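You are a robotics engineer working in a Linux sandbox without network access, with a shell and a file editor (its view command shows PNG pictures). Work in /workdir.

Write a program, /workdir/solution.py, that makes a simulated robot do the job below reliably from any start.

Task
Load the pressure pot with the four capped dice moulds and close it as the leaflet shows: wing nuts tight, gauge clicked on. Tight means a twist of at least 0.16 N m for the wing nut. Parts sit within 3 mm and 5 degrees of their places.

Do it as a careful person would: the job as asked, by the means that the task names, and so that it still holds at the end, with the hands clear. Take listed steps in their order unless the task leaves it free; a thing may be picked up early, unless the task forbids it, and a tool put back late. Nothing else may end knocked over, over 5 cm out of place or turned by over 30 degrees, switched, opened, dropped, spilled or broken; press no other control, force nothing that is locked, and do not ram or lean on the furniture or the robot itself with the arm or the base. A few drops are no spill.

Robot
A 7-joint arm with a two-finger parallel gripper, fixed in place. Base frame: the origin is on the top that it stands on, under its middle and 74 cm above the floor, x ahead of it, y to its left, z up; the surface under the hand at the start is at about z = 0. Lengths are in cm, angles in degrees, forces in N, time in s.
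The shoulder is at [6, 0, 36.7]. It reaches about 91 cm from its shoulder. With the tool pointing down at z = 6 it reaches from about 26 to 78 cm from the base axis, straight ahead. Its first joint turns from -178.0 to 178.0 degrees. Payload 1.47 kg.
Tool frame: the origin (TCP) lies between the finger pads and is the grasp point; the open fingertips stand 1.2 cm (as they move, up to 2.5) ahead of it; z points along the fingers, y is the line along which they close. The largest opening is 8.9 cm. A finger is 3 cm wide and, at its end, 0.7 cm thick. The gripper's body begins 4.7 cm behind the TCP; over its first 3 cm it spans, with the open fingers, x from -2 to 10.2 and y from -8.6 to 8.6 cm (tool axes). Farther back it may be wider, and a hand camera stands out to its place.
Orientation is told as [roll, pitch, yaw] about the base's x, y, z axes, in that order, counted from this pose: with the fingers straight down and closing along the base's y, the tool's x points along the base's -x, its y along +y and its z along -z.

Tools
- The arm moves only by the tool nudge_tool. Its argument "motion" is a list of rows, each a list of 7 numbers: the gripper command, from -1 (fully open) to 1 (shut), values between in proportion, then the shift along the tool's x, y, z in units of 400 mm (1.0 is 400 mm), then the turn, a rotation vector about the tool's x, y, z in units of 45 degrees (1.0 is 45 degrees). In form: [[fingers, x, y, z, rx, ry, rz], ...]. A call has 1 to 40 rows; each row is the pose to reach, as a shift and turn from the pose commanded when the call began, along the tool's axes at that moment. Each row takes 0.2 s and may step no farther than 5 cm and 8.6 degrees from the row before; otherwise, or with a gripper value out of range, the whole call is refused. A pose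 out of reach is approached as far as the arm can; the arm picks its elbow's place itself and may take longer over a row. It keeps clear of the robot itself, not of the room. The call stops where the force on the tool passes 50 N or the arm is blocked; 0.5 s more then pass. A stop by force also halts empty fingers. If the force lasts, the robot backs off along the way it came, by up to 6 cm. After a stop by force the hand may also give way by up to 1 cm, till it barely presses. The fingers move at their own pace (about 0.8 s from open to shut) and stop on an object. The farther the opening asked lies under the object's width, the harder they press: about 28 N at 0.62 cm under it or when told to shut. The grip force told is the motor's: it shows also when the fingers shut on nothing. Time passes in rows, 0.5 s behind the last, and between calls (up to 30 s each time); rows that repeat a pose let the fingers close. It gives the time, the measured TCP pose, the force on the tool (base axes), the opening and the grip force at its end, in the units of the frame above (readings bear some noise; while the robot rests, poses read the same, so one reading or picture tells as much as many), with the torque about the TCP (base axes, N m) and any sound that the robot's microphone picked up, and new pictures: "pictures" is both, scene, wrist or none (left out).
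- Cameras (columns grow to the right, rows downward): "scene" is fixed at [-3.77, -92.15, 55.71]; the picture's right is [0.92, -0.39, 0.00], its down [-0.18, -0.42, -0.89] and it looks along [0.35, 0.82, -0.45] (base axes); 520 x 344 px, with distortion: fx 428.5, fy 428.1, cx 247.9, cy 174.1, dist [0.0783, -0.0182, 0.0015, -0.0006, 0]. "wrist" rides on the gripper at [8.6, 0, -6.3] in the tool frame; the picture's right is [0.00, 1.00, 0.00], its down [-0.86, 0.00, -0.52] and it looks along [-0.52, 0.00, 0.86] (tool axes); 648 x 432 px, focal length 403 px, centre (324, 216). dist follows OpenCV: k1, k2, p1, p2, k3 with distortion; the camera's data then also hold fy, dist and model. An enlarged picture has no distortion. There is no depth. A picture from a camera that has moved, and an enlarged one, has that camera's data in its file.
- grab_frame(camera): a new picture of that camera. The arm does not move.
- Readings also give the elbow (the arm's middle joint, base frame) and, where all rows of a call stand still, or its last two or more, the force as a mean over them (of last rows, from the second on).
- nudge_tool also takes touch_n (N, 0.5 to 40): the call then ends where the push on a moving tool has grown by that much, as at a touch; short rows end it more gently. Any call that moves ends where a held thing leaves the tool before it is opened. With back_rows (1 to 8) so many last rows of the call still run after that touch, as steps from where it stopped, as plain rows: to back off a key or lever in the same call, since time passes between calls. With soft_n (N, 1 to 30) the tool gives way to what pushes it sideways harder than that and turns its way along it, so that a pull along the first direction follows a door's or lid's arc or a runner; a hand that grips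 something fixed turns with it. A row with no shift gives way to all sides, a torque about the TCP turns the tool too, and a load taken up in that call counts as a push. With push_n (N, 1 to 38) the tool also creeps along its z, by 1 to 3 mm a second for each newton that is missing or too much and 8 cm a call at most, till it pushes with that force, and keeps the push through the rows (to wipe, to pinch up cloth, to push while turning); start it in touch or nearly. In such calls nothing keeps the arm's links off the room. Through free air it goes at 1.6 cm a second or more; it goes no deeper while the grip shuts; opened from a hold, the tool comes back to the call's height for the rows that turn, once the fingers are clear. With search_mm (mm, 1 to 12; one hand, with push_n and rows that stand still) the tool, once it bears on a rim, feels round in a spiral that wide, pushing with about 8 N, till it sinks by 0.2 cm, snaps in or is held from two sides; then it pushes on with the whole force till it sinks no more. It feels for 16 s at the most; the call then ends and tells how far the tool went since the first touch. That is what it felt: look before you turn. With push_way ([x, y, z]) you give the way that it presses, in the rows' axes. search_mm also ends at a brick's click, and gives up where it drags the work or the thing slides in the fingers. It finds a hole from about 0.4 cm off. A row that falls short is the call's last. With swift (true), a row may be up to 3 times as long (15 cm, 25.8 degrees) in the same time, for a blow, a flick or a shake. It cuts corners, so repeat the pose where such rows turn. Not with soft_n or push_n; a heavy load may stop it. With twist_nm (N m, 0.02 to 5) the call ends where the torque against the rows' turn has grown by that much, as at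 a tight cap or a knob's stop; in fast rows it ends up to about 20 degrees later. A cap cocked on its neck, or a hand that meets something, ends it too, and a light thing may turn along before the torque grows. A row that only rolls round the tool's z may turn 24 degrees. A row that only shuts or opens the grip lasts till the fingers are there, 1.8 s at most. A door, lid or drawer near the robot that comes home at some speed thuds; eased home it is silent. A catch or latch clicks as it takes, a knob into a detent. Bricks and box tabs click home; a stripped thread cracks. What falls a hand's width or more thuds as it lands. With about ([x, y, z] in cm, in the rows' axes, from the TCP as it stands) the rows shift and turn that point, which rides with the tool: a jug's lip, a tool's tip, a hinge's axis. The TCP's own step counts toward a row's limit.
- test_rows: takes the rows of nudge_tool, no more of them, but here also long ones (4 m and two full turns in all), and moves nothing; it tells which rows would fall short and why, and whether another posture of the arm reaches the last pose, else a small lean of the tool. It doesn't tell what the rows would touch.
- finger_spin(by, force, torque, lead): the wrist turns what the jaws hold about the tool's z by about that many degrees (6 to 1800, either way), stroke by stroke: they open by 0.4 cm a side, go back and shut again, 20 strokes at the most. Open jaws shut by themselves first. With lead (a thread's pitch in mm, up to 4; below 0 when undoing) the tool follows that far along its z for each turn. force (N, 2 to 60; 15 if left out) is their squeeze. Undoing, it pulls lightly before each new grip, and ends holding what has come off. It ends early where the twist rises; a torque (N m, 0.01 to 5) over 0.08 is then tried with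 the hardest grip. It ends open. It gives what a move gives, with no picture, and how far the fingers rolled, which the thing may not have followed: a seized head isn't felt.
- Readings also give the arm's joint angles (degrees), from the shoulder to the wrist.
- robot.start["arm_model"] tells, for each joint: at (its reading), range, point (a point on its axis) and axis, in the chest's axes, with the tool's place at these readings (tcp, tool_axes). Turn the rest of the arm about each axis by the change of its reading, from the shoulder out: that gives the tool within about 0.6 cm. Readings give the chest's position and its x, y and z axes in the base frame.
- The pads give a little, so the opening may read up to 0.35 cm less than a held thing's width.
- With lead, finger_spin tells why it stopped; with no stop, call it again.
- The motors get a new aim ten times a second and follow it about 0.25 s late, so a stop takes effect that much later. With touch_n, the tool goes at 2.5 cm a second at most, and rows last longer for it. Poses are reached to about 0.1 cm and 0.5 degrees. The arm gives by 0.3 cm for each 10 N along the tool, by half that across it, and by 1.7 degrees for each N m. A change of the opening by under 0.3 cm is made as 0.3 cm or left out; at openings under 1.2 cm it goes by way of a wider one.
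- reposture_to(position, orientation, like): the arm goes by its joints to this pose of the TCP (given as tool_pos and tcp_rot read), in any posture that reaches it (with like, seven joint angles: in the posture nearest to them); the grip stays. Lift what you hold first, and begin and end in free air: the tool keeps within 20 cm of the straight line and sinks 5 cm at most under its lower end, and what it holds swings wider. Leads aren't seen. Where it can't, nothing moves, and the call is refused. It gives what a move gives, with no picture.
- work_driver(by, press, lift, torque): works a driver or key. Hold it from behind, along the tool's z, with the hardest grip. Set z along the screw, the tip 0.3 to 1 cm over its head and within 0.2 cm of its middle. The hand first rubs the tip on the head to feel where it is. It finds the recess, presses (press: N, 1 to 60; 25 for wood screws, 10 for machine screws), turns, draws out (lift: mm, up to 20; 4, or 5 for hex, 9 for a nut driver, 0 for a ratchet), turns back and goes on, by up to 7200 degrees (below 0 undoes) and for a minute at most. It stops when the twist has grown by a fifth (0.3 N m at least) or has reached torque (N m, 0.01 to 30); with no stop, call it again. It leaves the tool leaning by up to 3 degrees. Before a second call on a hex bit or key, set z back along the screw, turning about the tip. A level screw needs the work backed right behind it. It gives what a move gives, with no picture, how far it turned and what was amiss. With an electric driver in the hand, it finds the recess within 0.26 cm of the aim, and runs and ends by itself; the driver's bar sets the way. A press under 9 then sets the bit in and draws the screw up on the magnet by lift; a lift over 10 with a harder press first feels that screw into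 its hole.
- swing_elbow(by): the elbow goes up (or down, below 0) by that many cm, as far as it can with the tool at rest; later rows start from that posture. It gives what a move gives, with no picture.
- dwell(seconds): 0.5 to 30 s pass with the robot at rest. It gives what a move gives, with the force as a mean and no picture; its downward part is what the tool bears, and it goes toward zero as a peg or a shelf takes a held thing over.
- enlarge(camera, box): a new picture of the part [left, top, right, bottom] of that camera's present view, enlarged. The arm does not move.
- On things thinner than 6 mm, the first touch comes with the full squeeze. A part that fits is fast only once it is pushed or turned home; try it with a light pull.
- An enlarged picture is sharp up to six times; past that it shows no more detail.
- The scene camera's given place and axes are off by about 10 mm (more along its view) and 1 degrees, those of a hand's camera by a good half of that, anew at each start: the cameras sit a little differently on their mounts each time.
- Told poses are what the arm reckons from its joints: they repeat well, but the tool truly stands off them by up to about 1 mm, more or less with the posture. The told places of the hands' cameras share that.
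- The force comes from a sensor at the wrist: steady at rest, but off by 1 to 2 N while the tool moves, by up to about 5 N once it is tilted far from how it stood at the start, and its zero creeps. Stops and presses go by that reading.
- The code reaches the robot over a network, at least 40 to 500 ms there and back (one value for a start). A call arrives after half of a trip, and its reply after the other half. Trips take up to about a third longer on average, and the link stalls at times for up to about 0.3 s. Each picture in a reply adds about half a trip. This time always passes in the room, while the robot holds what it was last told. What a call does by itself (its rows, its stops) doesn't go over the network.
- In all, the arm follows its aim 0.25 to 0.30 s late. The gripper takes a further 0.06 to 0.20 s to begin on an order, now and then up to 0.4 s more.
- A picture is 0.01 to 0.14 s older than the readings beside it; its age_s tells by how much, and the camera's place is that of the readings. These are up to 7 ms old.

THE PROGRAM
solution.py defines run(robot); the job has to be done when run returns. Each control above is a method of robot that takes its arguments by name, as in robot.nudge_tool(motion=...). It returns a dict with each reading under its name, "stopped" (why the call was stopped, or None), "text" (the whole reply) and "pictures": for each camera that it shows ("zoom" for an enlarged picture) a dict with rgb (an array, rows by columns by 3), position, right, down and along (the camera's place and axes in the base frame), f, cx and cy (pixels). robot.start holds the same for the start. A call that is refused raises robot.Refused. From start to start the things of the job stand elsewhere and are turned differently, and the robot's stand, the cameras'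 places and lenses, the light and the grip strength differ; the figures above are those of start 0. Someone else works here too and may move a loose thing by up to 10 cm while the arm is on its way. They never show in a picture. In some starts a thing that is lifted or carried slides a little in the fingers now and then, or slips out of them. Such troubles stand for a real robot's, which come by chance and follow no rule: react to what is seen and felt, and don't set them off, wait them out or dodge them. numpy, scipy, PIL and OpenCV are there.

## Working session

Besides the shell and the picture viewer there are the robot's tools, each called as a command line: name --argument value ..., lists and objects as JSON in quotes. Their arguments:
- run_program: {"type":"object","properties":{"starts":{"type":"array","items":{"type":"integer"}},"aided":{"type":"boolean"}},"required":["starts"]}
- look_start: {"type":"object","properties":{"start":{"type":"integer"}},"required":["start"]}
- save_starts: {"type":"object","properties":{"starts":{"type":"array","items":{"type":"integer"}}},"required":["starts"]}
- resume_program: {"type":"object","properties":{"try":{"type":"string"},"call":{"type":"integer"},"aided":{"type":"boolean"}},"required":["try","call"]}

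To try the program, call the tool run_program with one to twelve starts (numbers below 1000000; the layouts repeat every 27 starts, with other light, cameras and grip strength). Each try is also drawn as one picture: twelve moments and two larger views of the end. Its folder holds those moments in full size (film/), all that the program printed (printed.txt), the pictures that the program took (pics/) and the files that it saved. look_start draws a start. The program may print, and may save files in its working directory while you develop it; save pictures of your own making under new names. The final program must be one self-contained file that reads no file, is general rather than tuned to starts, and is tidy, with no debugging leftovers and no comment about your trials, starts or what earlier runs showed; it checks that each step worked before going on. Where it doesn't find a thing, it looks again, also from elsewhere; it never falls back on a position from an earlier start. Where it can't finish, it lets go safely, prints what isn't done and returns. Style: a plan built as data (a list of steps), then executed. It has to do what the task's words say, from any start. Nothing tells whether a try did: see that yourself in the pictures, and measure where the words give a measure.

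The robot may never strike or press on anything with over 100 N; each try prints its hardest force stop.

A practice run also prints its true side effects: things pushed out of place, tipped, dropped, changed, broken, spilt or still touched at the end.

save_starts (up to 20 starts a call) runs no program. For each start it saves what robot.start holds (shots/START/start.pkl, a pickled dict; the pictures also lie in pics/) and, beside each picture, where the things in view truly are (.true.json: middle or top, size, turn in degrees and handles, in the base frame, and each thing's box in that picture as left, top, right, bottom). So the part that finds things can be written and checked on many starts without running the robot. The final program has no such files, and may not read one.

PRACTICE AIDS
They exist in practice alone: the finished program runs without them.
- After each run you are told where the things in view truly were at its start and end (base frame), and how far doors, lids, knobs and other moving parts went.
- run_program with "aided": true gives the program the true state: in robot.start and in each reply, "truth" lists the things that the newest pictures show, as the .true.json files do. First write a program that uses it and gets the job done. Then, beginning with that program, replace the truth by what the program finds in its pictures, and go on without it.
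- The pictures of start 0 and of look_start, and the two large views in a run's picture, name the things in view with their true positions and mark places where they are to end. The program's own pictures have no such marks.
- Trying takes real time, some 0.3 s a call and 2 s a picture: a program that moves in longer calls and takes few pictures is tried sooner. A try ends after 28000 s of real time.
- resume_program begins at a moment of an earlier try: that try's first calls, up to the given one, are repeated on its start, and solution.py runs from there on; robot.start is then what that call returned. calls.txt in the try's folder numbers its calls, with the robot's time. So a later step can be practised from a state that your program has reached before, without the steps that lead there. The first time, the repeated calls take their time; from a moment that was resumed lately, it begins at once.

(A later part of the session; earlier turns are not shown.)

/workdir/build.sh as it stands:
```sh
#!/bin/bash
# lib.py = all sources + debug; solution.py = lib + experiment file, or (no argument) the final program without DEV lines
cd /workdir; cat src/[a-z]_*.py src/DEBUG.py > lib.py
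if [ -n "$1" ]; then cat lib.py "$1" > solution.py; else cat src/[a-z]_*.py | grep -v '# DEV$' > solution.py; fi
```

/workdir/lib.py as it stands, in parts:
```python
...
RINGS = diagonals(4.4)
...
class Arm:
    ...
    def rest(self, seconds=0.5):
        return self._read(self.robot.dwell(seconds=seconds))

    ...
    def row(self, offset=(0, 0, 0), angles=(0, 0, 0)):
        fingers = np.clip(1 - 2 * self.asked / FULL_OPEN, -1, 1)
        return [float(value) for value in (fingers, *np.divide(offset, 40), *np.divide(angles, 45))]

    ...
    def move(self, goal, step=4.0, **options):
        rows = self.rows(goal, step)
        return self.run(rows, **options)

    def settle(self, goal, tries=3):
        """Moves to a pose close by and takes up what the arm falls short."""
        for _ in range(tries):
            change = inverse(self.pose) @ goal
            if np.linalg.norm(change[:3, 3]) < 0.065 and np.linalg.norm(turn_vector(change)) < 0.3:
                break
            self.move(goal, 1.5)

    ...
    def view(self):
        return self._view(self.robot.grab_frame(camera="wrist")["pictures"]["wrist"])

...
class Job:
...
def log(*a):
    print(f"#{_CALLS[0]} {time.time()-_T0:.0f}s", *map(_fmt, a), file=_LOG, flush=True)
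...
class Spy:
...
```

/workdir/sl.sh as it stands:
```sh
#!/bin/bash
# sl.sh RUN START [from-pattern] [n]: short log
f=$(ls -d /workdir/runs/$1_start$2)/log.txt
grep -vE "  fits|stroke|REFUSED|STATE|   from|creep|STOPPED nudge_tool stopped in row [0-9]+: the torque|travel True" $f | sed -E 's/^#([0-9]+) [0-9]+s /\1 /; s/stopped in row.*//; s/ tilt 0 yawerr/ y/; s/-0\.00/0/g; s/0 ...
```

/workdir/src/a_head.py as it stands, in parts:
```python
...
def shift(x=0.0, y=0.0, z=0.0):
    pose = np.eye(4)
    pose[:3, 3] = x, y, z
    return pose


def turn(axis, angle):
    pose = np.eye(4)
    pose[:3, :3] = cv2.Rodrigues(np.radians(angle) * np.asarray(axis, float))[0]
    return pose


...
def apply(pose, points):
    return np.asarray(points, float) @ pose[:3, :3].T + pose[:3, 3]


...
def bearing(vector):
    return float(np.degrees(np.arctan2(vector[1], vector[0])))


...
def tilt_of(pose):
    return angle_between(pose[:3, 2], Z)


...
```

```bash
cd /workdir && ./sl.sh 024 8 "= mould 1" 60; ls runs/024_start8
```

```text
102 ===== mould 1
110 inspect mould 2 [42.79 16.67 2.61] tilt .43 score .84 | err [-.11 -.03 .11] y -.07
115 hover [.01 .01 0] .82 | err [-.10 -.02 .11] y -.10
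121 grip 3.89 16.40 [.50 -.30 0] [.03 -.02 .08]
122 gripped [-.16 .04 .13] [-.13 .15 .03] .76 | err [-.01 -.02 .13] y -.02
133 in hand [.06 .02 .02] [-.06 .02 .01] .76 | err [-.03 -.08 .19] tilt 1 yawerr .32
134 anchor [.02 .01 0] .60 | err [.02 .05 -.05] y -.04
134 base .53 | err [-.01 .12 0] y 1.03
138 down [0 0] [-.02 -.09 .67] [.40 0 -.70] [-.01, .06, -.02] 
141 down [.05 .10] [.01 .03 .69] [0 -1.30 -.20] [.0, .05, -.01] 
144 down [.15 .05] [.08 -.01 .70] [.20 -.20 -.50] [.01, .1, -.02] 
147 down [-.15 .10] [-.11 .04 .64] [.20 -.10 .50] [-.01, .03, .0] 
151 down [.05 .20] [.03 .14 .70] [-.20 0 .40] [.0, .06, -.01] 
155 down [.15 -.20] [.15 -.23 .62] [0 .10 -.50] [.01, .07, -.02] 
159 down [-.20 -.10] [-.16 -.16 .48] [.30 -1.70 1.00] [-.06, .03, .01] 
162 down [.25 0] [.29 .01 .86] [.30 .50 .40] [-.02, .05, -.01] 
166 down [-.20 .15] [-.18 .04 .56] [.70 -1.90 .80] [-.1, .04, -.01] 
169 down [-.10 .25] [-.11 .24 .72] [.30 .40 .50] [-.03, .1, -.02] 
172 down [.15 .20] [.14 .21 .85] [-.10 .40 1.40] [.01, .09, -.01] 
175 down [-.05 -.25] [-.05 -.21 .51] [.10 .80 1.30] [.0, .09, -.01] 
178 down [.20 -.10] [.17 -.11 .81] [.10 .60 .60] [-.05, .05, -.01] 
181 down [-.30 -.05] [-.28 -.11 .53] [.30 .20 .40] [-.01, .06, -.01] 
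184 down [-.30 .15] [-.27 .21 .61] [.20 .30 .20] [-.02, .05, -.02] 
188 down [-.05 -.35] [-.08 -.35 .53] [.40 .70 1.90] [-.02, .06, -.02] 
190 TROUBLE mould 1 it does not go in
190   travel False None [39, 36, -86, 158, -109, -30, -19] [26, -16, 10]
191   travel False None [39, 36, -85, 158, -109, -30, -20] [26, -16, 10]
192   travel False None [39, 36, -85, 158, -109, -30, -20] [26, -16, 10]
193   travel False None [39, 36, -85, 158, -109, -30, -20] [26, -16, 10]
194 TROUBLE mould 1 there is no way to its place
194   travel False None [39, 36, -85, 158, -109, -30, -20] [26, -16, 10]
195   travel False None [39, 36, -85, 158, -109, -30, -20] [26, -16, 10]
196   travel False None [39, 36, -85, 158, -109, -30, -20] [26, -16, 10]
197   travel False None [39, 36, -85, 158, -109, -30, -20] [26, -16, 10]
198 TROUBLE mould 1 there is no way to its place
198   travel False None [39, 36, -85, 158, -109, -30, -20] [26, -16, 10]
199   travel False None [39, 36, -85, 158, -109, -30, -20] [26, -16, 10]
200   travel False None [39, 36, -85, 158, -109, -30, -20] [26, -16, 10]
201   travel False None [39, 36, -85, 158, -109, -30, -20] [26, -16, 10]
202 TROUBLE mould 1 there is no way to its place
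202   travel False None [39, 36, -85, 158, -109, -30, -20] [26, -16, 10]
203   travel False None [39, 36, -85, 158, -109, -30, -20] [26, -16, 10]
204   travel False None [39, 36, -85, 158, -109, -30, -20] [26, -16, 10]
205   travel False None [39, 36, -85, 158, -109, -30, -20] [26, -16, 10]
206 TROUBLE mould 1 there is no way to its place
206   travel False None [39, 36, -85, 158, -109, -30, -20] [26, -16, 10]
207   travel False None [39, 36, -85, 158, -109, -30, -20] [26, -16, 10]
208   travel False None [39, 36, -85, 158, -109, -30, -20] [26, -16, 10]
209   travel False None [39, 36, -85, 158, -109, -30, -20] [26, -16, 10]
210 TROUBLE mould 1 there is no way to its place
210   travel False None [39, 36, -85, 158, -109, -30, -20] [26, -16, 10]
211   travel False None [39, 36, -85, 158, -109, -30, -20] [26, -16, 10]
212   travel False None [39, 36, -85, 158, -109, -30, -20] [26, -16, 10]
213   travel False None [39, 36, -85, 158, -109, -30, -20] [26, -16, 10]
214 TROUBLE mould 1 there is no way to its place
214   travel False None [39, 36, -85, 158, -109, -30, -20] [26, -16, 10]
215   travel False None [39, 36, -85, 158, -109, -30, -20] [26, -16, 10]
216   travel False None [39, 36, -85, 158, -109, -30, -20] [26, -16, 10]
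217   travel False None [39, 36, -85, 158, -109, -30, -20] [26, -16, 10]
218 TROUBLE mould 1 there is no way to its place
calls.txt
film
film.png
log.txt
pics
printed.txt
solution.py
state_carrier.pkl
state_mould1.pkl
```

```bash
cd /workdir && ./sl.sh 024 1 "= mould 1" 75; cat x2.py; cat off.py
```

```text
103 ===== mould 1
110 inspect mould 2 [18.50 12.14 2.62] tilt .55 score .77 | err [0 .04 .12] y .45
120 hover [-.01 .04 0] .74 | err [-.01 .08 .12] y .36
126 grip 3.89 21.30 [.30 .30 .30] [.03 0 .03]
127 gripped [-.20 -.06 .11] [.03 .88 -.01] .75 | err [0 .04 .15] y -.36
138 in hand [-.02 .01 .05] [.01 -.16 0] .75 | err [.07 .05 .19] tilt 1 yawerr -.65
139 anchor [.05 0 0] .56 | err [.04 .01 -.05] y -.12
139 base .44 | err [0 .07 0] y .06
142 down [0 0] [.03 .03 .18] [-.40 .80 .50] [-.05, .03, .0] 
151 check mould 1 [-.03 .15 .29] [1.84 .49 .36] .67 | err [.12 .08 .29] y -.58
151 ===== mould 2
160 inspect mould 2 [18.45 19.49 2.50] tilt 0 score .52 | err [-.05 -.01 0] y -13.15
165 hover [-.07 .01 0] .61 | err [-.13 -.01 0] y -13.04
171 grip 3.85 21.40 [-.10 -.40 4.00] [.02 .02 .03]
172 gripped [-.09 -.04 -.05] [-.03 -.21 .01] .71 | err [-.13 -.10 0] y 4.88
183 in hand [-.06 .01 .02] [-.04 -.08 .01] .68 | err [.14 .10 .06] tilt 1 yawerr 5.03
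184 anchor [.03 .06 0] .49 | err [.08 .07 -.05] y -.45
184 base .47 | err [.16 .03 0] y -.25
188 down [0 0] [.02 -.05 .02] [-.30 .40 .60] [-.06, -.06, -.03] 
197 check mould 2 [.07 -.11 .18] [-.47 .03 -5.27] .72 | err [-.02 .05 .18] y .49
197 TROUBLE mould 2 it does not sit in its place
205 inspect mould 2 [29.61 -16.96 3.94] tilt 2.22 score .69 | err [.01 .04 .14] y .53
210 hover [-.05 -.07 0] .75 | err [-.04 -.03 .14] y .42
216 grip 3.85 21.00 [-.20 .50 .10] [-.06 -.01 .05]
217 gripped [-.35 -.06 .33] [-.03 .83 0] .22 | err [-.01 .02 .10] y .20
223 in hand [.10 .01 -.19] [-.01 -1.74 0] .70 | err [.02 .02 .13] tilt 1 yawerr -.33
223 SLID | err [-.08 -.07 .28] tilt 1 yawerr -.34
224 anchor [0 -.05 0] .58 | err [.08 .03 -.05] y -.03
224 base .47 | err [.14 .03 0] y .17
228 down [0 0] [0 0 .28] [-.30 .60 .10] [-.01, -.06, -.01] 
237 check mould 2 [-.06 .10 .17] [-.17 -1.43 -.25] .63 | err [.04 .05 .18] y -.08
237 ===== mould 3
244 inspect mould 2 [30 18.19 2.65] tilt .77 score .65 | err [0 .09 .15] y -.06
251   travel False 2 [-39, 28, 94, 166, 8, 5, 67] [16, 33, 15]
259 hover [.03 -.04 0] .77 | err [.03 .05 .15] y .01
263 grip 3.89 20.70 [-.30 .60 -.10] [-.02 .01 .04]
264 gripped [-.18 -.02 .14] [.05 -.14 -.01] .69 | err [.03 .06 .17] y .23
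275 in hand [-.02 -.04 -.03] [.06 1.04 -.01] .74 | err [.05 -.02 .17] tilt 1 yawerr .18
276 anchor [-.05 .03 0] .59 | err [.03 .06 -.05] y -.08
276 base .41 | err [.09 .07 0] y .14
280 down [0 0] [-.03 0 .64] [0 .80 .30] [-.06, .02, .01] 
284 down [.15 0] [.09 .04 .68] [-.60 .40 .60] [-.05, .02, .0] 
288 down [-.05 -.15] [-.11 -.17 .77] [.10 .90 .70] [-.08, .04, .01] 
292 down [-.10 .15] [-.02 .03 .13] [.10 .30 .30] [-.09, .03, .01] 
300 check mould 3 [-.14 -.05 .23] [1.02 .77 -.47] .65 | err [-.01 -.01 .23] y -.32
300 ===== mould 4
308 inspect mould 2 [25.93 12.12 2.50] tilt 0 score .62 | err [-.07 .02 0] y .67
319   travel False 3 [-91, 43, 92, 167, -82, 39, -120] [31, 11, 12]
327   travel False 2 [-78, 4, 87, 167, -93, -7, -118] [29, 16, 12]
335   travel False 1 [-67, 19, 88, 168, -32, -21, -48] [35, 27, 20]
342 hover [.22 .06 0] .71 | err [.15 .08 0] y .63
348 grip 3.89 21.50 [-.40 .90 .30] [-.01 -.01 .03]
349 gripped [-.30 -.09 .21] [-.06 2.42 .02] .63 | err [.07 .04 .01] y .20
360 in hand [-.05 .01 .06] [-.09 .14 .02] .66 | err [.03 -.05 -.01] y .23
361 anchor [-.03 -.02 0] .67 | err [0 .03 -.04] y .02
361 base .40 | err [-.06 .08 0] y .27
365 down [0 0] [0 -.03 -.01] [.40 .70 .90] [-.14, .05, .01] 
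374 check mould 4 [-.03 -.04 .19] [-.38 .54 -.37] .73 | err [.01 -.03 .19] y -.10
374 ===== cap 1
382 inspect cap 2 [42.61 -6.86 2.07] tilt .11 score .84 | err [.01 .04 .17] y 0
388 hover [0 -.01 0] .89 | err [.01 .03 .18] y 0
393 grip 3.89 21.50 [.50 .70 .60] [-.06 -.02 .05]
394 gripped [-.22 -.01 .17] [-.07 -1.26 0] .74 | err [.02 .05 .18] y 0
403 in hand [-.06 -.05 .04] [-.04 -.04 0] .70 | err [.10 0 .21] y 0
404 anchor [.08 -.03 0] .56 | err [.08 0 -.04] y -.09
404 base .74 | err [.03 -.06 .01] y -.55
408 down [0 0] [.03 0 .43] [.10 .90 1.50] [-.09, .06, .0] 
412 down [-.15 0] [-.16 .02 .33] [0 1.00 1.10] [-.08, .07, .0] 
416 down [.05 -.15] [.07 -.09 .49] [.10 1.10 1.30] [-.08, .07, .0] 
420 down [.05 .15] [.01 .10 .39] [.50 .80 1.40] [-.09, .09, .01] 
424 down [.20 .10] [.17 .09 .54] [0 .40 1.00] [-.09, .07, .0] 
428 down [-.10 -.20] [-.12 -.26 .63] [.40 1.00 1.20] [-.11, .08, .0] 
432 down [-.05 .25] [-.05 .13 .20] [.60 .60 1.40] [-.1, .09, .01] 
441 check cap 1 [-.10 .01 .21] [.05 .18 -.01] .80 | err [.04 .04 .22] y 0
441 ===== cap 2

def run(robot):
    job = Job(Spy(robot)); arm, hand, bench = job.arm, job.hand, job.bench
    restore(job, '/workdir/runs/022_start0/state_wing nut 1.pkl')
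    step = PLAN[10]
    job.hold_again(step); z = arm.twist()
    def note(tag):
        arm.view(); t = min([t for t in _TRUTH if t['name'] == 'wing nut'], key=lambda t: np.linalg.norm(np.array(t['centre']) - arm.pose[:3, 3]))
        log(tag, 'twist', arm.twist() - z, 'hand', bearing(arm.pose[:3, 0]), 'nut', t['yaw'], arm.opening, arm.force)
    def back(a): arm.run([arm.row(angles=-a / 2 * Z), arm.row(angles=-a * Z)])
    note('start')
    for k in range(16): back(3 if k < 10 else 8); note('back')
    for k in range(60):
        arm.roll(3, 1.5); note('on')
        if arm.twist() - z > 2.5: break
    hand.release(WING_ROOM, 5)
import pickle,glob,sys,time
from lib import *
np.set_printoptions(precision=2,suppress=True,linewidth=220)
def mk(d,mount): return View(d['pic'],hand_at(d['pose'],d['opening']),mount)
def sheet(ims,cols,sc=1.0,name='m'):
    h,w=ims[0].shape[:2]; w,h=int(w*sc),int(h*sc); M=np.zeros((h*((len(ims)+cols-1)//cols),w*cols,3),np.uint8)
    for i,x in enumerate(ims): M[h*(i//cols):h*(i//cols+1),w*(i%cols):w*(i%cols+1)]=cv2.resize(x,(w,h),interpolation=cv2.INTER_AREA if sc<1 else cv2.INTER_CUBIC)
    cv2.imwrite(f'/workdir/pics/{name}.png',M[...,::-1])
def draw(v,things,blockers=(),col=(0,255,0),im=None):
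    im=v.rgb.copy() if im is None else im
    for t in things:
        for p in v.edges(t,[*blockers,v.hand])[1]: cv2.circle(im,tuple(np.round(p*16).astype(int)),10,col,-1,cv2.LINE_AA,4)
    return im
def datas():
    out={}
    for f in sorted(glob.glob('/workdir/runs/*/data.pkl')): out[int(f.split('start')[1].split('/')[0])]=f
    return out
def load(s): return pickle.load(open(datas()[s],'rb'))
def calib(s,d=None):
    d=d or load(s); mount=np.eye(4)
    V=[mk(x,mount) for x in d['cal']]; S=[mk(x,mount) for x in d['survey']]
    pot=[t for t in d['truth'] if t['name']=='pressure pot'][0]
    P=Thing(POT,shift(*pot['centre'][:2],1)@turn(Z,pot['yaw']))
    refine(P,V+S,leeway=STANDING,reaches=(2,.6,.3,.3,.25,.2,.2,.15,.1,.08,.06,.06),mount=True)
    return d,mount,P,V,S
def profile(items,rs,zs,n=72,signed=False,blur=0.8):
    """items: (view, pose, blockers(list of Things))"""
    a=np.linspace(0,2*np.pi,n,endpoint=False); R,Zz,A=np.meshgrid(rs,zs,a)
    pts=np.stack([R*np.cos(A),R*np.sin(A),Zz],-1); ways=np.stack([-np.sin(A),np.cos(A),0*A],-1)
    tot=0;cnt=0
    for v,pose,bl in items:
        p=apply(pose,pts); px=v.project(p); al=unit(v.project(p+.01*ways@pose[:3,:3].T)-px); nm=al[...,::-1]*(1,-1)
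        ok=v.within(px)
        for b in bl: ok&=~b.hides(p.reshape(-1,3),v.eye).reshape(ok.shape)
        g=px.reshape(len(zs),-1,2).astype(np.float32)
        gx,gy=[cv2.remap(sl,g,None,cv2.INTER_CUBIC).reshape(*R.shape,3) for sl in v.slopes(blur)]
        ac=gx*nm[...,:1]+gy*nm[...,1:]
        st=np.linalg.norm(ac,axis=-1); st=np.log1p(st/3)
        if signed: st=st*np.sign(ac.sum(-1))
        tot=tot+(st*ok).sum(-1); cnt=cnt+ok.sum(-1)
    return tot/np.maximum(cnt,1)
def peaks(M,rs,zs,k=12):
    from scipy.ndimage import maximum_filter
    A=np.abs(M); m=(A==maximum_filter(A,5)); i,j=np.nonzero(m); o=np.argsort(-A[i,j])[:k]
    return [(round(rs[j[q]],2),round(zs[i[q]],2),round(float(M[i[q],j[q]]),2)) for q in o]
def showprof(M,rs,zs,sc=6):
    A=(255*(M-M.min())/(M.max()-M.min())).astype(np.uint8)[::-1]
    im=cv2.applyColorMap(cv2.resize(A,None,fx=sc,fy=sc,interpolation=cv2.INTER_CUBIC),cv2.COLORMAP_VIRIDIS)[...,::-1].copy()
    for r in np.arange(np.ceil(rs[0]*2)/2,rs[-1],.5):
        x=int((r-rs[0])/(rs[1]-rs[0])*sc+sc/2); cv2.line(im,(x,0),(x,8),(255,255,255)); cv2.putText(im,f'{r:.1f}',(x-10,20),0,.35,(255,255,255))
    for z in np.arange(np.ceil(zs[0]*2)/2,zs[-1],.5):
        y=int((zs[-1]-z)/(zs[1]-zs[0])*sc+sc/2); cv2.line(im,(0,y),(8,y),(255,255,255)); cv2.putText(im,f'{z:.1f}',(10,y+3),0,.35,(255,255,255))
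    return im
import json
def fromfile(f,mount):
    p=json.load(open(f[:-3]+'json')); p['rgb']=cv2.imread(f)[...,::-1]
    return View(p,hand_at(shift(0,0,500),8.8),mount)
def fl(L): return [tuple(float(y) for y in x) for x in L]
SH={'mould carrier':CARRIER,'dice mould':MOULD,'mould cap':CAP,'pot cover':COVER,'wing nut':NUT,'pressure gauge':GAUGE,'pressure pot':POT}
def tpose(t,tilt=False):
    sh=SH[t['name']]; return Thing(sh,shift(*(np.array(t['centre'])-sh.middle))@turn(Z,t['yaw']))
```

```bash
cd /workdir && ls runs/024_start8/pics | tail -8; sed -n 128,150p runs/024_start8/calls.txt; ls runs/024_start8/pics | wc -l; ./sl.sh 024 11 "= mould 1" 90 | grep -v "travel False None"
```

```text
139_zoom.json
139_zoom.png
147_zoom.json
147_zoom.png
159_zoom.json
159_zoom.png
160_wrist.json
160_wrist.png
128 342.2 s test_rows
129 342.9 s enlarge
130 343.8 s grab_frame
131 349.7 s nudge_tool
132 351.2 s nudge_tool
133 352.6 s nudge_tool
134 355.4 s nudge_tool
135 356.7 s nudge_tool
136 358.1 s nudge_tool
137 360.7 s nudge_tool
138 362.0 s nudge_tool
139 363.3 s nudge_tool
140 366.1 s nudge_tool
141 367.5 s nudge_tool
142 369.0 s nudge_tool
143 371.8 s nudge_tool
144 373.1 s nudge_tool
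145 374.8 s nudge_tool
146 376.1 s nudge_tool
147 378.8 s nudge_tool
148 380.1 s nudge_tool
149 381.7 s nudge_tool
150 383.1 s nudge_tool
62
104 ===== mould 1
111 inspect mould 2 [30.12 22.35 2.50] tilt 0 score .60 | err [-.08 .05 0] y -.36
118 hover [.12 .02 0] .69 | err [.04 .07 0] y -.32
121 grip 3.88 16.80 [-.50 .30 1.10] [.01 -.01 .03]
122 gripped [-.10 -.04 0] [-.03 .25 .01] .75 | err [.02 .08 .01] y .34
132 in hand [0 -.02 .02] [.02 .11 0] .75 | err [.06 -.01 -.03] y .34
133 anchor [-.01 0 0] .68 | err [-.05 .02 -.05] y .21
133 base .50 | err [-.03 .01 0] y .22
137 down [0 0] [.04 -.06 .55] [.40 .10 -.40] [-.01, .04, -.03] 
141 down [-.05 .05] [0 .06 .58] [.50 -.20 -.10] [.0, .02, -.01] 
145 down [-.15 -.05] [-.09 -.11 .52] [1.30 -.80 .40] [-.04, -.04, -.01] 
149 down [-.15 .10] [-.16 .07 .64] [.30 -.50 .10] [.02, .01, -.01] 
153 down [.20 .05] [.25 .01 .56] [.30 -.10 -.30] [.02, .03, -.02] 
157 down [.05 .20] [.08 .10 .56] [.30 -.20 .40] [-.03, -.01, -.02] 
160 down [.10 -.20] [.14 -.20 .30] [.50 -.50 .10] [.0, -.04, .0] 
169 check mould 1 [-.01 -.07 .37] [-7.05 3.28 -.31] .70 | err [.01 -.06 .15] tilt 8 yawerr -.29
169 TROUBLE mould 1 it does not sit in its place
176 inspect mould 2 [29.82 -13.03 3.95] tilt 1.52 score .53 | err [.12 -.03 -.05] tilt 8 yawerr -.67
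181 hover [-.14 .04 0] .54 | err [-.02 .01 -.05] tilt 8 yawerr -.61
184 grip 3.88 16.90 [.40 .10 .50] [.01 -.04 .05]
185 gripped [-.14 -.07 .06] [.01 -.92 0] .34 | err [.01 -.02 -.09] tilt 8 yawerr -.72
191 in hand [0 0 -.04] [-.01 -1.97 -.01] .43 | err [.12 .03 -.11] tilt 8 yawerr -.93
192 anchor [.04 .03 0] .68 | err [0 .05 -.05] y .23
192 base .52 | err [-.08 0 0] y .09
196 down [0 0] [.11 -.07 .27] [1.70 -1.60 0] [-.03, -.09, -.02] 
207 check mould 1 [-.02 -.19 .48] [-10.18 5.24 1.06] .66 | err [.02 -.03 .05] tilt 13 yawerr -1.32
207 TROUBLE mould 1 it does not sit in its place
214 inspect mould 2 [29.54 -13.01 4.28] tilt 20.62 score .50 | err [-.06 -.01 .08] tilt 13 yawerr -2.20
219 hover [-.09 0 0] .60 | err [-.15 -.01 .08] tilt 13 yawerr -2.05
224 grip 3.80 14.70 [-.30 -.30 .50] [-.02 .02 .04]
225 gripped [-.25 -.06 .24] [0 .14 -.01] .35 | err [-.09 -.05 .08] tilt 13 yawerr -1.32
241 in hand [.08 0 -.13] [.02 .59 0] .73 | err [.03 -.06 .19] tilt 1 yawerr -4.77
242 anchor [-.05 .04 0] .75 | err [-.06 .09 -.05] y -.19
242 base .56 | err [-.13 .06 0] y -.29
245 down [0 0] [.03 -.05 .20] [.50 -.80 .30] [-.05, -.06, -.04] 
254 check mould 1 [-.01 .08 .13] [.35 1.28 4.94] .64 | err [-.06 .01 .13] y -.35
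254 TROUBLE mould 1 it does not sit in its place
261 inspect mould 2 [29.51 -12.91 3.89] tilt .66 score .77 | err [-.09 -.01 .09] y .14
268 hover [.04 .05 0] .79 | err [-.05 .04 .09] y .04
271 grip 3.88 16.60 [0 .50 .50] [.01 0 .02]
272 gripped [-.31 -.03 .25] [-.01 -1.81 -.01] .64 | err [-.06 .03 .13] y -.16
278 in hand [.13 -.01 -.15] [-.10 1.68 -.04] .66 | err [-.01 .08 .10] tilt 1 yawerr -.13
279 anchor [.01 .03 0] .74 | err [-.05 .12 -.05] y -.62
279 base .63 | err [-.08 .08 0] y -.57
282 down [0 0] [.01 -.04 .14] [.30 -.40 0] [-.07, -.08, -.03] 
291 check mould 1 [-.03 -.10 .17] [-1.65 1.72 .55] .64 | err [-.06 .12 .16] y -.04
291 ===== mould 2
298 inspect mould 2 [38.87 31.57 2.58] tilt .75 score .84 | err [-.03 -.03 .08] y -.28
305 hover [0 .05 0] .81 | err [-.03 .02 .08] y -.29
311 grip 3.88 16.80 [.10 .40 .40] [-.06 -.02 .02]
312 gripped [-.17 -.03 .17] [-.03 -.01 0] .75 | err [-.04 .02 .13] y -.57
324 in hand [-.02 -.02 -.01] [0 1.01 0] .74 | err [.01 .04 .13] tilt 1 yawerr -.38
325 anchor [.06 -.10 0] .65 | err [.02 .02 -.05] y 0
325 base .49 | err [.02 -.07 0] y .05
328 down [0 0] [.03 .03 .17] [0 .30 0] [-.03, .0, -.01] 
341 check mould 2 [.11 .23 .07] [2.88 -1.68 .21] .61 | err [.08 -.02 .07] y -.78
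341 ===== mould 3
348 inspect mould 2 [18.42 22.10 2.50] tilt 0 score .80 | err [-.08 0 0] y .13
355 SHORT row 2 (row 2: the arm would meet the robot's body; short by .3 cm and .0 degrees; no clear posture reaches the last pose from here; it does with the tool turned
359 SHORT row 2 (row 2: the arm would meet the robot's body; short by .3 cm and .0 degrees; no clear posture reaches the last pose from here; it does with the tool turned
366 SHORT row 2 (row 2: the arm would meet the robot's body; short by .3 cm and .0 degrees; no clear posture reaches the last pose from here; it does with the tool turned
369 SHORT row 2 (row 2: the arm would meet the robot's body; short by .3 cm and .0 degrees; no clear posture reaches the last pose from here; it does with the tool turned
369 TROUBLE mould 3 there is no way to it
376 inspect mould 2 [18.46 22.16 2.50] tilt 0 score .77 | err [-.04 .06 0] y 3.94
381 hover [-.02 -.09 0] .77 | err [-.07 -.03 0] y 3.63
387 grip 3.88 16.70 [-.40 -.70 -.50] [.04 -.01 -.03]
388 gripped [-.15 -.07 .01] [.06 .20 -.01] .79 | err [.04 -.03 .01] y -.06
400 in hand [-.03 .02 -.01] [.06 -.16 -.01] .75 | err [.04 -.01 .04] y .10
401 anchor [.02 .02 0] .69 | err [.03 .04 -.05] y .08
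401 base .46 | err [.07 .01 0] y .13
405 down [0 0] [.04 .05 .01] [-.20 .10 1.30] [-.04, -.03, -.01] 
416 check mould 3 [-.06 .03 .13] [.02 -.42 -.34] .62 | err [-.02 -.02 .13] y -.22
416 ===== mould 4
425 inspect mould 2 [18.47 29.52 2.63] tilt 1.06 score .73 | err [-.03 .02 .13] y -.02
431 hover [.06 0 0] .81 | err [.03 .03 .13] y -.05
434 grip 3.88 17.30 [0 0 .30] [.01 .03 .03]
435 gripped [-.13 -.06 .10] [.05 .87 -.01] .77 | err [.02 -.03 .09] y .04
450 in hand [-.04 .01 .04] [.02 -.11 0] .81 | err [0 -.02 .14] tilt 1 yawerr .28
451 anchor [-.05 .04 0] .70 | err [-.02 .08 -.05] y .41
451 base .47 | err [.02 .05 0] y .42
455 down [0 0] [-.01 -.01 .69] [-.30 -.70 -.50] [-.04, -.09, -.01] 
458 down [.15 0] [.16 0 .80] [-.30 .20 -.10] [.0, -.08, -.01] 
462 down [-.10 .10] [-.10 .07 .68] [-.20 -.60 0] [-.01, -.08, -.02] 
466 down [-.05 -.15] [-.12 -.16 .48] [-.80 .10 -.40] [.0, -.09, .0] 
470 down [.05 .20] [.05 .10 .72] [-.40 -.70 .10] [-.01, -.05, -.02] 
474 down [.10 -.20] [.10 -.22 .71] [-.80 -.10 .40] [.0, -.09, -.01] 
478 down [.05 .25] [.07 .15 .73] [-.50 -.70 .10] [-.02, -.08, .0] 
482 down [-.20 .10] [-.17 .01 .62] [-.30 -.70 .40] [-.04, -.06, .0] 
486 down [-.10 .25] [-.12 .22 .74] [-.40 -.60 .40] [.02, -.11, .0] 
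490 down [0 -.15] [-.04 -.18 .55] [-.90 .50 .40] [-.04, -.1, .0] 
```

```bash
cd /workdir && cat > x2.py <<'EOF'

def run(robot):
    job = Job(Spy(robot)); arm = job.arm
    arm.asked = 3.2
    def T(name):
        return min([t for t in _TRUTH if t['name'] == name], key=lambda t: np.linalg.norm(np.array(t['centre']) - arm.pose[:3, 3]))
    arm.view(); car, m = T('mould carrier'), T('dice mould'); log(car); log(m); log(T('pressure pot'))
    rings = apply(shift(*car['centre'][:2], 2.3) @ turn(Z, car['yaw']), [(*r, 0) for r in RINGS])
    ring = min(rings, key=lambda r: np.linalg.norm(r[:2] - m['centre'][:2]))
    goal = shift(*(ring + 1.5 * Z - m['centre'])) @ arm.pose
    log('ring', ring, 'hand', goal[:3, 3], bearing(goal[:3, 0]), tilt_of(goal))
    def note(tag, see=True):
        if see: arm.view()
        m, c = T('dice mould'), T('mould carrier')
        log(tag, (arm.pose - goal)[:3, 3], 'F', arm.force, arm.reply['torque'], *(('true', np.array(m['centre']) - ring - 1.5 * Z, m['tilt'], 'car', np.array(c['centre']) - car['centre'], c['yaw']) if see else ()))
    arm.move(shift(z=1.6) @ goal, touch_n=6); note('over')
    for off in [(0, 0), (0.15, 0), (-0.15, 0), (0, 0.15), (0, -0.15), (0.3, 0), (-0.3, 0), (0, 0.3), (0, -0.3)]:
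        aim = shift(*off) @ goal
        arm.move(shift(z=1.2) @ aim, 0.3); arm.settle(shift(z=1.2) @ aim, 2); arm.rest(); f0 = arm.force
        note(f'--- {off}')
        for k in range(14):
            arm.run([arm.row(arm.pose[:3, :3].T @ (-0.1 * Z))] * 2)
            if np.linalg.norm(arm.force - f0) > 1.0: note('   step', False)
            if arm.force[2] - f0[2] > 6: break
        note('   end')
        arm.move(shift(z=1.0) @ arm.pose, 0.3)
    robot.grab_frame(camera='scene')
EOF
./build.sh x2.py
```

```text
(no output)
```

resume_program --try "024_start8" --call 130 --aided true

```text
start 8: the program ran to its end; ended at 532 s after 158 calls; force stops 0; side effects: pot mould1 is still touched; picture: runs/025_start8/film.png
truly, at the start (base frame, cm): mould carrier middle [37.8, 6.0, 4.2], turned -135.0 degrees; mould cap middle [63.8, 14.7, 1.1], turned -77.0 degrees; dice mould middle [42.9, 16.7, 2.5], turned 45.0 degrees; mould cap middle [56.3, 3.2, 1.9], turned 45.0 degrees; dice mould middle [53.4, 16.6, 2.5], turned 45.0 degrees; mould cap middle [64.6, -0.8, 1.9], turned 23.0 degrees; dice mould middle [48.2, 11.4, 2.5], turned 45.0 degrees; mould cap middle [44.1, -6.4, 1.9], turned 170.0 degrees; pot cover middle [11.9, -34.1, 3.5], turned 135.0 degrees; wing nut middle [-6.7, -22.2, 1.1], turned -44.0 degrees; wing nut middle [-13.6, -27.7, 1.1], turned -127.0 degrees; wing nut middle [0.2, -22.1, 2.1], turned 5.0 degrees; wing nut middle [-7.6, -36.2, 2.1], turned -144.0 degrees; pressure gauge middle [37.2, -22.8, 2.9], turned 112.0 degrees; pressure pot middle [25.8, -11.7, 6.0], turned -135.0 degrees; pot leaflet middle [47.5, -36.1, 13.3], turned -134.0 degrees
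truly, at the end (base frame, cm): mould carrier middle [25.7, -11.8, 5.1], turned 45.0 degrees; mould cap middle [63.8, 14.7, 1.1], turned -77.0 degrees; dice mould middle [25.8, -16.5, 5.0], turned -135.0 degrees; mould cap middle [56.3, 3.2, 1.9], turned 45.0 degrees; dice mould middle [53.4, 16.6, 2.5], turned 45.0 degrees; dice mould middle [48.2, 11.4, 2.5], turned 45.0 degrees; pot cover middle [11.9, -34.1, 3.5], turned 135.0 degrees; wing nut middle [-6.7, -22.2, 1.1], turned -44.0 degrees; wing nut middle [-13.6, -27.7, 1.1], turned -127.0 degrees; wing nut middle [0.2, -22.1, 2.1], turned 5.0 degrees; wing nut middle [-7.6, -36.2, 2.1], turned -144.0 degrees; pressure gauge middle [37.2, -22.8, 2.9], turned 112.0 degrees; pressure pot middle [25.8, -11.7, 6.0], turned -135.0 degrees; blue carrying board middle [28.3, -14.1, 0.5], turned -135.0 degrees; pot leaflet middle [47.5, -36.1, 13.3], turned -134.0 degrees
```

```bash
cd /workdir && cat runs/025_start8/log.txt | cut -c1-330
```

```text
#3 349s {'name': 'mould carrier', 'centre': [25.9, -11.7, 5.1], 'size': [14.3, 14.3, 6.4], 'yaw': 44.0, 'tilt': 0, 'foot_top_z': [1.9, 8.3]}
#3 349s {'name': 'dice mould', 'centre': [25.9, -16.1, 13.7], 'size': [4.0, 4.0, 3.0], 'yaw': -136.0, 'tilt': 1, 'foot_top_z': [12.2, 15.2]}
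#3 349s {'name': 'pressure pot', 'centre': [25.8, -11.7, 6.0], 'size': [20.6, 20.6, 9.9], 'yaw': -135.0, 'tilt': 0, 'foot_top_z': [1.0, 10.9]}
#3 349s ring [25.82 -16.10 2.30] hand [25.77 -15.69 6.67] 89.00 170.10
#5 358s over [-0.09 0.08 1.64] F [0.70 0.30 -0.60] [-0.05, 0.09, -0.01] true [-0.12 0.10 1.60] 1 car [0.00 0.00 0.00] 44.00
#10 369s --- (0, 0) [0.04 -0.03 1.22] F [0.60 -0.10 -0.70] [-0.01, 0.09, -0.02] true [-0.02 -0.00 1.20] 1 car [0.00 0.00 0.00] 44.00
#22 399s    step [0.05 -0.02 0.03] F [1.10 0.20 2.30] [0.0, 0.11, -0.02]
#23 402s    step [0.04 -0.02 0.03] F [0.90 0.20 4.10] [0.01, 0.12, -0.01]
#24 405s    step [0.06 -0.03 -0.00] F [0.70 0.50 7.20] [-0.01, 0.11, -0.01]
#25 407s    end [0.06 -0.03 -0.00] F [0.70 0.50 7.20] [-0.01, 0.11, -0.01] true [-0.02 -0.00 0.00] 0 car [0.00 0.00 0.00] 44.00
#31 422s --- (0.15, 0) [0.27 -0.00 1.25] F [0.30 0.10 -0.50] [-0.02, 0.05, -0.02] true [0.28 -0.00 1.20] 0 car [-0.10 0.10 0.00] 44.00
#37 437s    step [0.26 -0.01 0.65] F [-0.50 -0.80 2.10] [-0.06, 0.01, -0.03]
#38 440s    step [0.26 -0.00 0.63] F [-0.70 -0.30 3.60] [-0.06, -0.01, -0.01]
#39 443s    step [0.24 -0.01 0.58] F [-1.10 -0.30 6.70] [-0.02, -0.04, -0.01]
#40 444s    end [0.24 -0.01 0.58] F [-1.10 -0.30 6.70] [-0.02, -0.04, -0.01] true [0.18 -0.00 0.60] 1 car [0.00 0.10 0.00] 44.00
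#46 459s --- (-0.15, 0) [-0.18 -0.01 1.24] F [0.60 -0.20 -0.40] [0.02, 0.09, -0.02] true [-0.22 -0.00 1.20] 0 car [0.00 0.10 0.00] 44.00
#59 491s    step [-0.12 -0.01 0.03] F [1.10 -0.30 4.60] [-0.06, 0.11, 0.0]
#60 495s    step [-0.13 -0.00 -0.02] F [1.00 -0.60 6.50] [-0.06, 0.13, -0.01]
#61 497s    end [-0.13 -0.00 -0.02] F [1.00 -0.60 6.50] [-0.06, 0.13, -0.01] true [-0.12 -0.00 0.00] 0 car [0.00 0.10 0.00] 44.00
#65 506s --- (0, 0.15) [-0.01 0.18 1.22] F [0.50 0.50 -0.80] [-0.09, 0.07, -0.02] true [-0.02 0.20 1.20] 0 car [-0.10 0.10 0.00] 44.00
#71 520s    step [-0.01 0.15 0.62] F [0.30 -0.30 -0.20] [-0.02, 0.06, -0.01]
#72 522s    step [-0.01 0.12 0.57] F [0.40 -1.30 2.20] [-0.01, 0.08, -0.03]
#73 525s    step [0.02 0.13 0.50] F [0.20 -1.20 3.20] [0.01, 0.04, -0.02]
#77 534s    step [-0.01 0.16 0.03] F [0.70 0.30 1.00] [-0.04, 0.08, -0.01]
#78 537s    step [-0.01 0.16 0.02] F [0.70 0.70 3.90] [-0.07, 0.12, -0.02]
#79 541s    step [-0.01 0.15 0.01] F [0.00 1.20 8.60] [-0.06, 0.14, -0.02]
#80 542s    end [-0.01 0.15 0.01] F [0.00 1.20 8.60] [-0.06, 0.14, -0.02] true [-0.02 0.10 0.00] 0 car [0.00 0.20 0.00] 44.00
#84 552s --- (0, -0.15) [-0.01 -0.14 1.14] F [0.10 0.10 -0.10] [-0.01, 0.03, -0.01] true [-0.02 -0.10 1.10] 0 car [0.00 0.20 0.00] 44.00
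#90 564s    step [0.03 -0.13 0.62] F [0.70 0.80 1.50] [-0.06, 0.03, 0.0]
#91 567s    step [0.01 -0.10 0.57] F [0.50 1.40 2.70] [-0.07, 0.05, -0.01]
#92 570s    step [0.01 -0.11 0.42] F [0.70 0.90 2.30] [-0.04, 0.07, -0.01]
#93 573s    step [0.01 -0.09 0.37] F [0.40 1.40 3.40] [-0.05, 0.06, -0.02]
#94 575s    step [-0.00 -0.04 0.22] F [0.80 1.30 3.00] [-0.02, 0.09, -0.02]
#95 578s    step [0.01 -0.06 0.21] F [0.30 2.10 5.10] [0.03, 0.11, -0.03]
#96 581s    step [0.01 -0.06 0.19] F [0.00 2.70 8.80] [0.07, 0.1, -0.04]
#97 582s    end [0.01 -0.06 0.19] F [0.00 2.70 8.80] [0.07, 0.1, -0.04] true [-0.02 -0.20 0.20] 7 car [0.00 -0.10 0.00] 44.00
#102 593s --- (0.3, 0) [0.32 -0.02 1.20] F [0.40 0.30 -0.80] [-0.06, 0.06, -0.02] true [0.28 -0.10 1.20] 4 car [0.00 -0.10 0.00] 44.00
#107 604s    step [0.32 -0.03 0.68] F [-0.60 -0.70 1.60] [-0.1, -0.04, 0.0]
#108 607s    step [0.32 -0.04 0.67] F [-0.30 -0.70 3.10] [-0.05, 0.02, -0.02]
#109 610s    step [0.26 -0.08 0.57] F [-1.10 -0.80 4.50] [-0.07, 0.02, -0.01]
#110 612s    step [0.25 -0.06 0.53] F [-1.60 -1.70 6.20] [-0.11, 0.0, -0.03]
#111 614s    end [0.25 -0.06 0.53] F [-1.60 -1.70 6.20] [-0.11, 0.0, -0.03] true [0.28 -0.10 0.60] 4 car [0.00 -0.10 0.00] 44.00
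#116 624s --- (-0.3, 0) [-0.31 -0.03 1.17] F [0.50 0.20 -0.40] [-0.04, 0.08, -0.01] true [-0.32 -0.10 1.20] 4 car [0.10 0.00 0.00] 45.00
#120 632s    step [-0.26 -0.04 0.76] F [1.10 -0.50 1.50] [-0.01, 0.05, 0.0]
#121 635s    step [-0.26 -0.03 0.71] F [1.40 0.20 3.10] [-0.01, 0.01, -0.01]
#122 638s    step [-0.26 -0.01 0.69] F [1.40 -0.90 3.30] [-0.06, 0.06, 0.01]
#123 641s    step [-0.22 -0.04 0.57] F [2.20 0.00 4.90] [-0.01, 0.12, -0.02]
#124 645s    step [-0.27 -0.04 0.52] F [3.40 -0.20 8.10] [-0.06, 0.05, -0.02]
#125 646s    end [-0.27 -0.04 0.52] F [3.40 -0.20 8.10] [-0.06, 0.05, -0.02] true [-0.32 -0.10 0.60] 3 car [-0.10 0.10 0.00] 45.00
#129 656s --- (0, 0.3) [-0.06 0.32 1.20] F [0.30 0.10 -0.60] [-0.03, 0.05, -0.01] true [-0.12 0.30 1.30] 3 car [-0.20 0.10 0.00] 44.00
#135 668s    step [-0.02 0.26 0.64] F [0.00 -0.60 1.50] [-0.11, 0.06, -0.01]
#136 671s    step [-0.03 0.26 0.62] F [0.00 -2.00 2.90] [-0.11, 0.05, -0.02]
#137 674s    step [0.01 0.23 0.53] F [-1.10 -3.50 5.40] [-0.06, 0.1, -0.01]
#138 677s    step [0.01 0.16 0.46] F [-0.20 -2.80 4.50] [-0.1, 0.06, -0.03]
#139 679s    step [-0.03 0.14 0.37] F [-1.30 -4.50 6.50] [-0.14, 0.13, -0.02]
#140 680s    end [-0.03 0.14 0.37] F [-1.30 -4.50 6.50] [-0.14, 0.13, -0.02] true [-0.02 0.10 0.40] 3 car [-0.20 0.20 0.00] 45.00
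#144 688s --- (0, -0.3) [-0.00 -0.24 1.17] F [0.40 0.80 -0.70] [-0.13, 0.06, -0.01] true [-0.02 -0.20 1.20] 2 car [-0.20 0.20 0.00] 45.00
#149 698s    step [-0.08 -0.30 0.69] F [0.70 0.40 0.50] [-0.04, 0.08, -0.01]
#150 700s    step [-0.09 -0.28 0.65] F [0.30 1.50 2.90] [-0.07, 0.07, -0.01]
#151 702s    step [-0.08 -0.24 0.61] F [0.20 1.50 3.10] [-0.07, 0.07, -0.02]
#152 705s    step [-0.06 -0.23 0.47] F [0.40 1.90 3.80] [-0.04, 0.13, -0.02]
#153 707s    step [-0.04 -0.21 0.32] F [0.30 1.60 2.90] [-0.09, 0.05, -0.01]
#154 710s    step [-0.03 -0.18 0.27] F [-0.40 3.40 4.80] [-0.05, 0.03, -0.01]
#155 712s    step [-0.03 -0.12 0.17] F [-0.50 4.50 5.80] [-0.01, 0.03, -0.01]
#156 713s    end [-0.03 -0.12 0.17] F [-0.50 4.50 5.80] [-0.01, 0.03, -0.01] true [-0.02 -0.20 0.30] 9 car [-0.10 -0.10 0.00] 45.00
```

```bash
cd /workdir && cat x_collect.py; grep -l "profile(" t*.py; cat t5.py | head -40; cat runs/024_start1/log.txt | grep -E "^#(10[3-9]|11[0-9]|15[0-9]|38[0-9]) " | cut -c1-200; ls runs/024_start1/pics | head -80 | grep png | tr '\n' ' '
```

```text
def run(robot):
    arm = Arm(robot); out = dict(cal=[], survey=[], nuts=[], round=[])
    truth = {}
    def note(r):
        for t in r.get('truth', []): truth[(t['name'], tuple(np.round(t['centre'], 0)))] = t
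    note(robot.start)
    def snap():
        r = robot.grab_frame(camera='wrist'); note(r)
        return dict(pic=r['pictures']['wrist'], pose=arm.pose.copy(), opening=arm.opening, joints=arm.joints.copy())
    def zoom(c, rad):
        v = arm.close_up(np.array(c) + rad * np.vstack([np.eye(3), -np.eye(3)]))
        pic = dict(rgb=v.rgb, right=v.told[:3, 0], down=v.told[:3, 1], along=v.told[:3, 2], position=v.told[:3, 3], f=v.focal, cx=v.centre[0] + .5, cy=v.centre[1] + .5)
        return dict(pic=pic, pose=arm.pose.copy(), opening=arm.opening, joints=arm.joints.copy())
    high = [TABLE, STAND, Thing(Shape('low', [box((-100, 100), (-100, 100), (0, 27))]), np.eye(4))]
    for az in (-120, -80, -40, 0, 40, 80):
        P = apply(shift(6) @ turn(Z, az), (37, 0, 0))
        ok = arm.go([arm.aim(P, 58, az + 180, 8)], high)
        ok or log('survey', az, ok, arm.joints)
        if ok: out['survey'].append(snap())
    T = list(truth.values())
    pot = [t for t in T if t['name'] == 'pressure pot'][0]
    F = shift(*pot['centre'][:2]) @ turn(Z, pot['yaw'] + 90)
    room = [TABLE, STAND, Thing(Shape('back', [Hull([(x, y, z) for y in (-90, 90) for x, z in ((22, 0), (34, 28), (60, 28), (60, 0))]), box((42, 60), (-90, 90), (0, 120))]), F),
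            Thing(POT, F @ shift(0, 0, 1)), Thing(Shape('low', [box((-100, 100), (-100, 100), (0, 6))]), np.eye(4))]
    C = np.array([*pot['centre'][:2], 8.6]); az = bearing(C - SHOULDER)
    for h, d, lean in ((180, 30, 25), (100, 28, 35), (260, 28, 35), (130, 26, 10), (230, 26, 10), (180, 27, 50)):
        ok = arm.go([arm.aim(C, d, az + h, lean)], room); ok or log('cal', h, ok)
        if ok: out['cal'].append(snap())
    for t in T:
        if t['name'] == 'wing nut' or (t.get('tilt', 0) > 5):
            C = np.array(t['centre']); az = bearing(C - SHOULDER); got = []
            for pair in (((150, 20), (150, 45), (130, 60), (100, 20), (20, 20)), ((220, 40), (220, 60), (260, 40), (300, 40))):
                for h, lean in pair:
                    pose = arm.aim(C, 24, az + h, lean); eye = (pose @ arm.camera_in_hand())[:3, 3]
                    if STAND.hides(C + np.array([[0, 0, 1.2], [1.5, 1.5, 1], [-1.5, 1.5, 1]]), eye).any(): continue
                    if clearance(apply(pose, arm.body()), room) > 1 and arm.go([pose], room):
                        got.append(zoom(C, 3)); break
            len(got) == 2 or log(t['name'], t['centre'], len(got))
            out['nuts' if t['name'] == 'wing nut' else 'round'].append((t, got))
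    out['truth'] = T
    pickle.dump(out, open('data.pkl', 'wb'))
t13.py
t15.py
t3.py
t5.py
t6.py
from off import *
d,mount,P,V,S=calib(0); print(mount[:3,3],turn_vector(mount))
F=lambda *n:[fromfile(glob.glob(f'runs/006_start0/pics/{k:03d}_*.png')[0],mount) for k in n]
ims=[];pr=[]
def go(shape,x,y,yaw,views,rs,zs,extra=()):
    T=Thing(shape,shift(x,y,1)@turn(Z,yaw)); refine(T,views,leeway=STANDING,reaches=(.5,.25,.2,.1,.08,.06,.06))
    print(shape.name,round(T.score,2),T.pose[:3,3],round(bearing(T.pose[:3,0]),1))
    M=profile([(v,T.pose,[]) for v in views],rs,zs,blur=1.0); print(fl(peaks(M,rs,zs,10)))
    ims.extend(draw(v,[T]) for v in views[:2]); return T
A=np.arange
T=go(COVER,42.8,-37.9,91,F(6,11,5,10,3),A(9.8,10.8,.02),A(-.2,1.2,.02))
rs,zs=A(.2,.7,.02),A(0,1,.02);print('holes',fl(peaks(profile([(v,T.pose@shift(*at),[]) for v in F(5,10,3) for at in STUDS],rs,zs),rs,zs,3)))
rs,zs=A(.2,.7,.02),A(4.4,5.3,.02);print('nip',fl(peaks(profile([(v,T.pose,[]) for v in F(6,11)],rs,zs),rs,zs,3)))
T=go(CARRIER,22.5,21,-90,F(46,51,45,50)+V[:1]+V[3:],A(6.8,7.5,.02),A(-.2,1,.02))
rs,zs=A(1.8,2.6,.02),A(0,1.6,.02);print('rings',fl(peaks(profile([(v,T.pose@shift(*at),[]) for v in F(46,51) for at in RINGS],rs,zs),rs,zs,6)))
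rs,zs=A(.3,1.2,.02),A(4.3,6.8,.02);print('knob',fl(peaks(profile([(v,T.pose,[]) for v in F(46,51)],rs,zs),rs,zs,6)))
T=go(MOULD,28.2,33.4,135,F(56,62,55,60),A(1.1,2.3,.02),A(-.3,3.3,.02))
T=go(GAUGE,33.6,-17,135,F(33,32)+V[:1]+V[5:],A(.9,2.5,.02),A(-.3,4.1,.02))
T=go(NUT,24.7,-34.6,-49,F(17,22,15,21),A(.2,1.1,.02),A(-.3,1.5,.02))
sheet(ims,4,.75)
#103 555s check carrier [0.05 0.01 0.08] [0.17 -0.55 0.15] 0.49 | err [-0.01 0.08 0.08] tilt 0 yawerr -0.66
#103 555s STATE carrier clock 266.80
#103 555s ===== mould 1
#110 566s   fits [0.77] [0.58] [1]
#110 566s inspect mould 2 [18.50 12.14 2.62] tilt 0.55 score 0.77 | err [0.00 0.04 0.12] tilt 0 yawerr 0.45
#151 637s check mould 1 [-0.03 0.15 0.29] [1.84 0.49 0.36] 0.67 | err [0.12 0.08 0.29] tilt 0 yawerr -0.58
#151 637s STATE mould1 clock 361.90
#151 637s ===== mould 2
#382 1033s   fits [0.84] [0.52] [0]
#382 1033s inspect cap 2 [42.61 -6.86 2.07] tilt 0.11 score 0.84 | err [0.01 0.04 0.17] tilt 0 yawerr -0.00
#388 1052s hover [0.00 -0.01 0.00] 0.89 | err [0.01 0.03 0.18] tilt 0 yawerr -0.00
000_scene.png 000_wrist.png 002_wrist.png 017_wrist.png 021_wrist.png 027_wrist.png 031_wrist.png 034_wrist.png 038_wrist.png 042_wrist.png 046_wrist.png 049_wrist.png 056_wrist.png 061_wrist.png 064_wrist.png 069_wrist.png 074_wrist.png 078_zoom.png 082_zoom.png 090_zoom.png 099_wrist.png 1008_zoom.png 1012_zoom.png 1016_zoom.png 1020_zoom.png 1025_zoom.png 1032_zoom.png 1038_zoom.png 1046_zoom.png 1049_zoom.png 1053_zoom.png 1059_zoom.png 1068_zoom.png 1075_zoom.png 1081_zoom.png 1082_wrist.png 109_wrist.png 110_wrist.png 1123_zoom.png 1127_zoom.png 
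```

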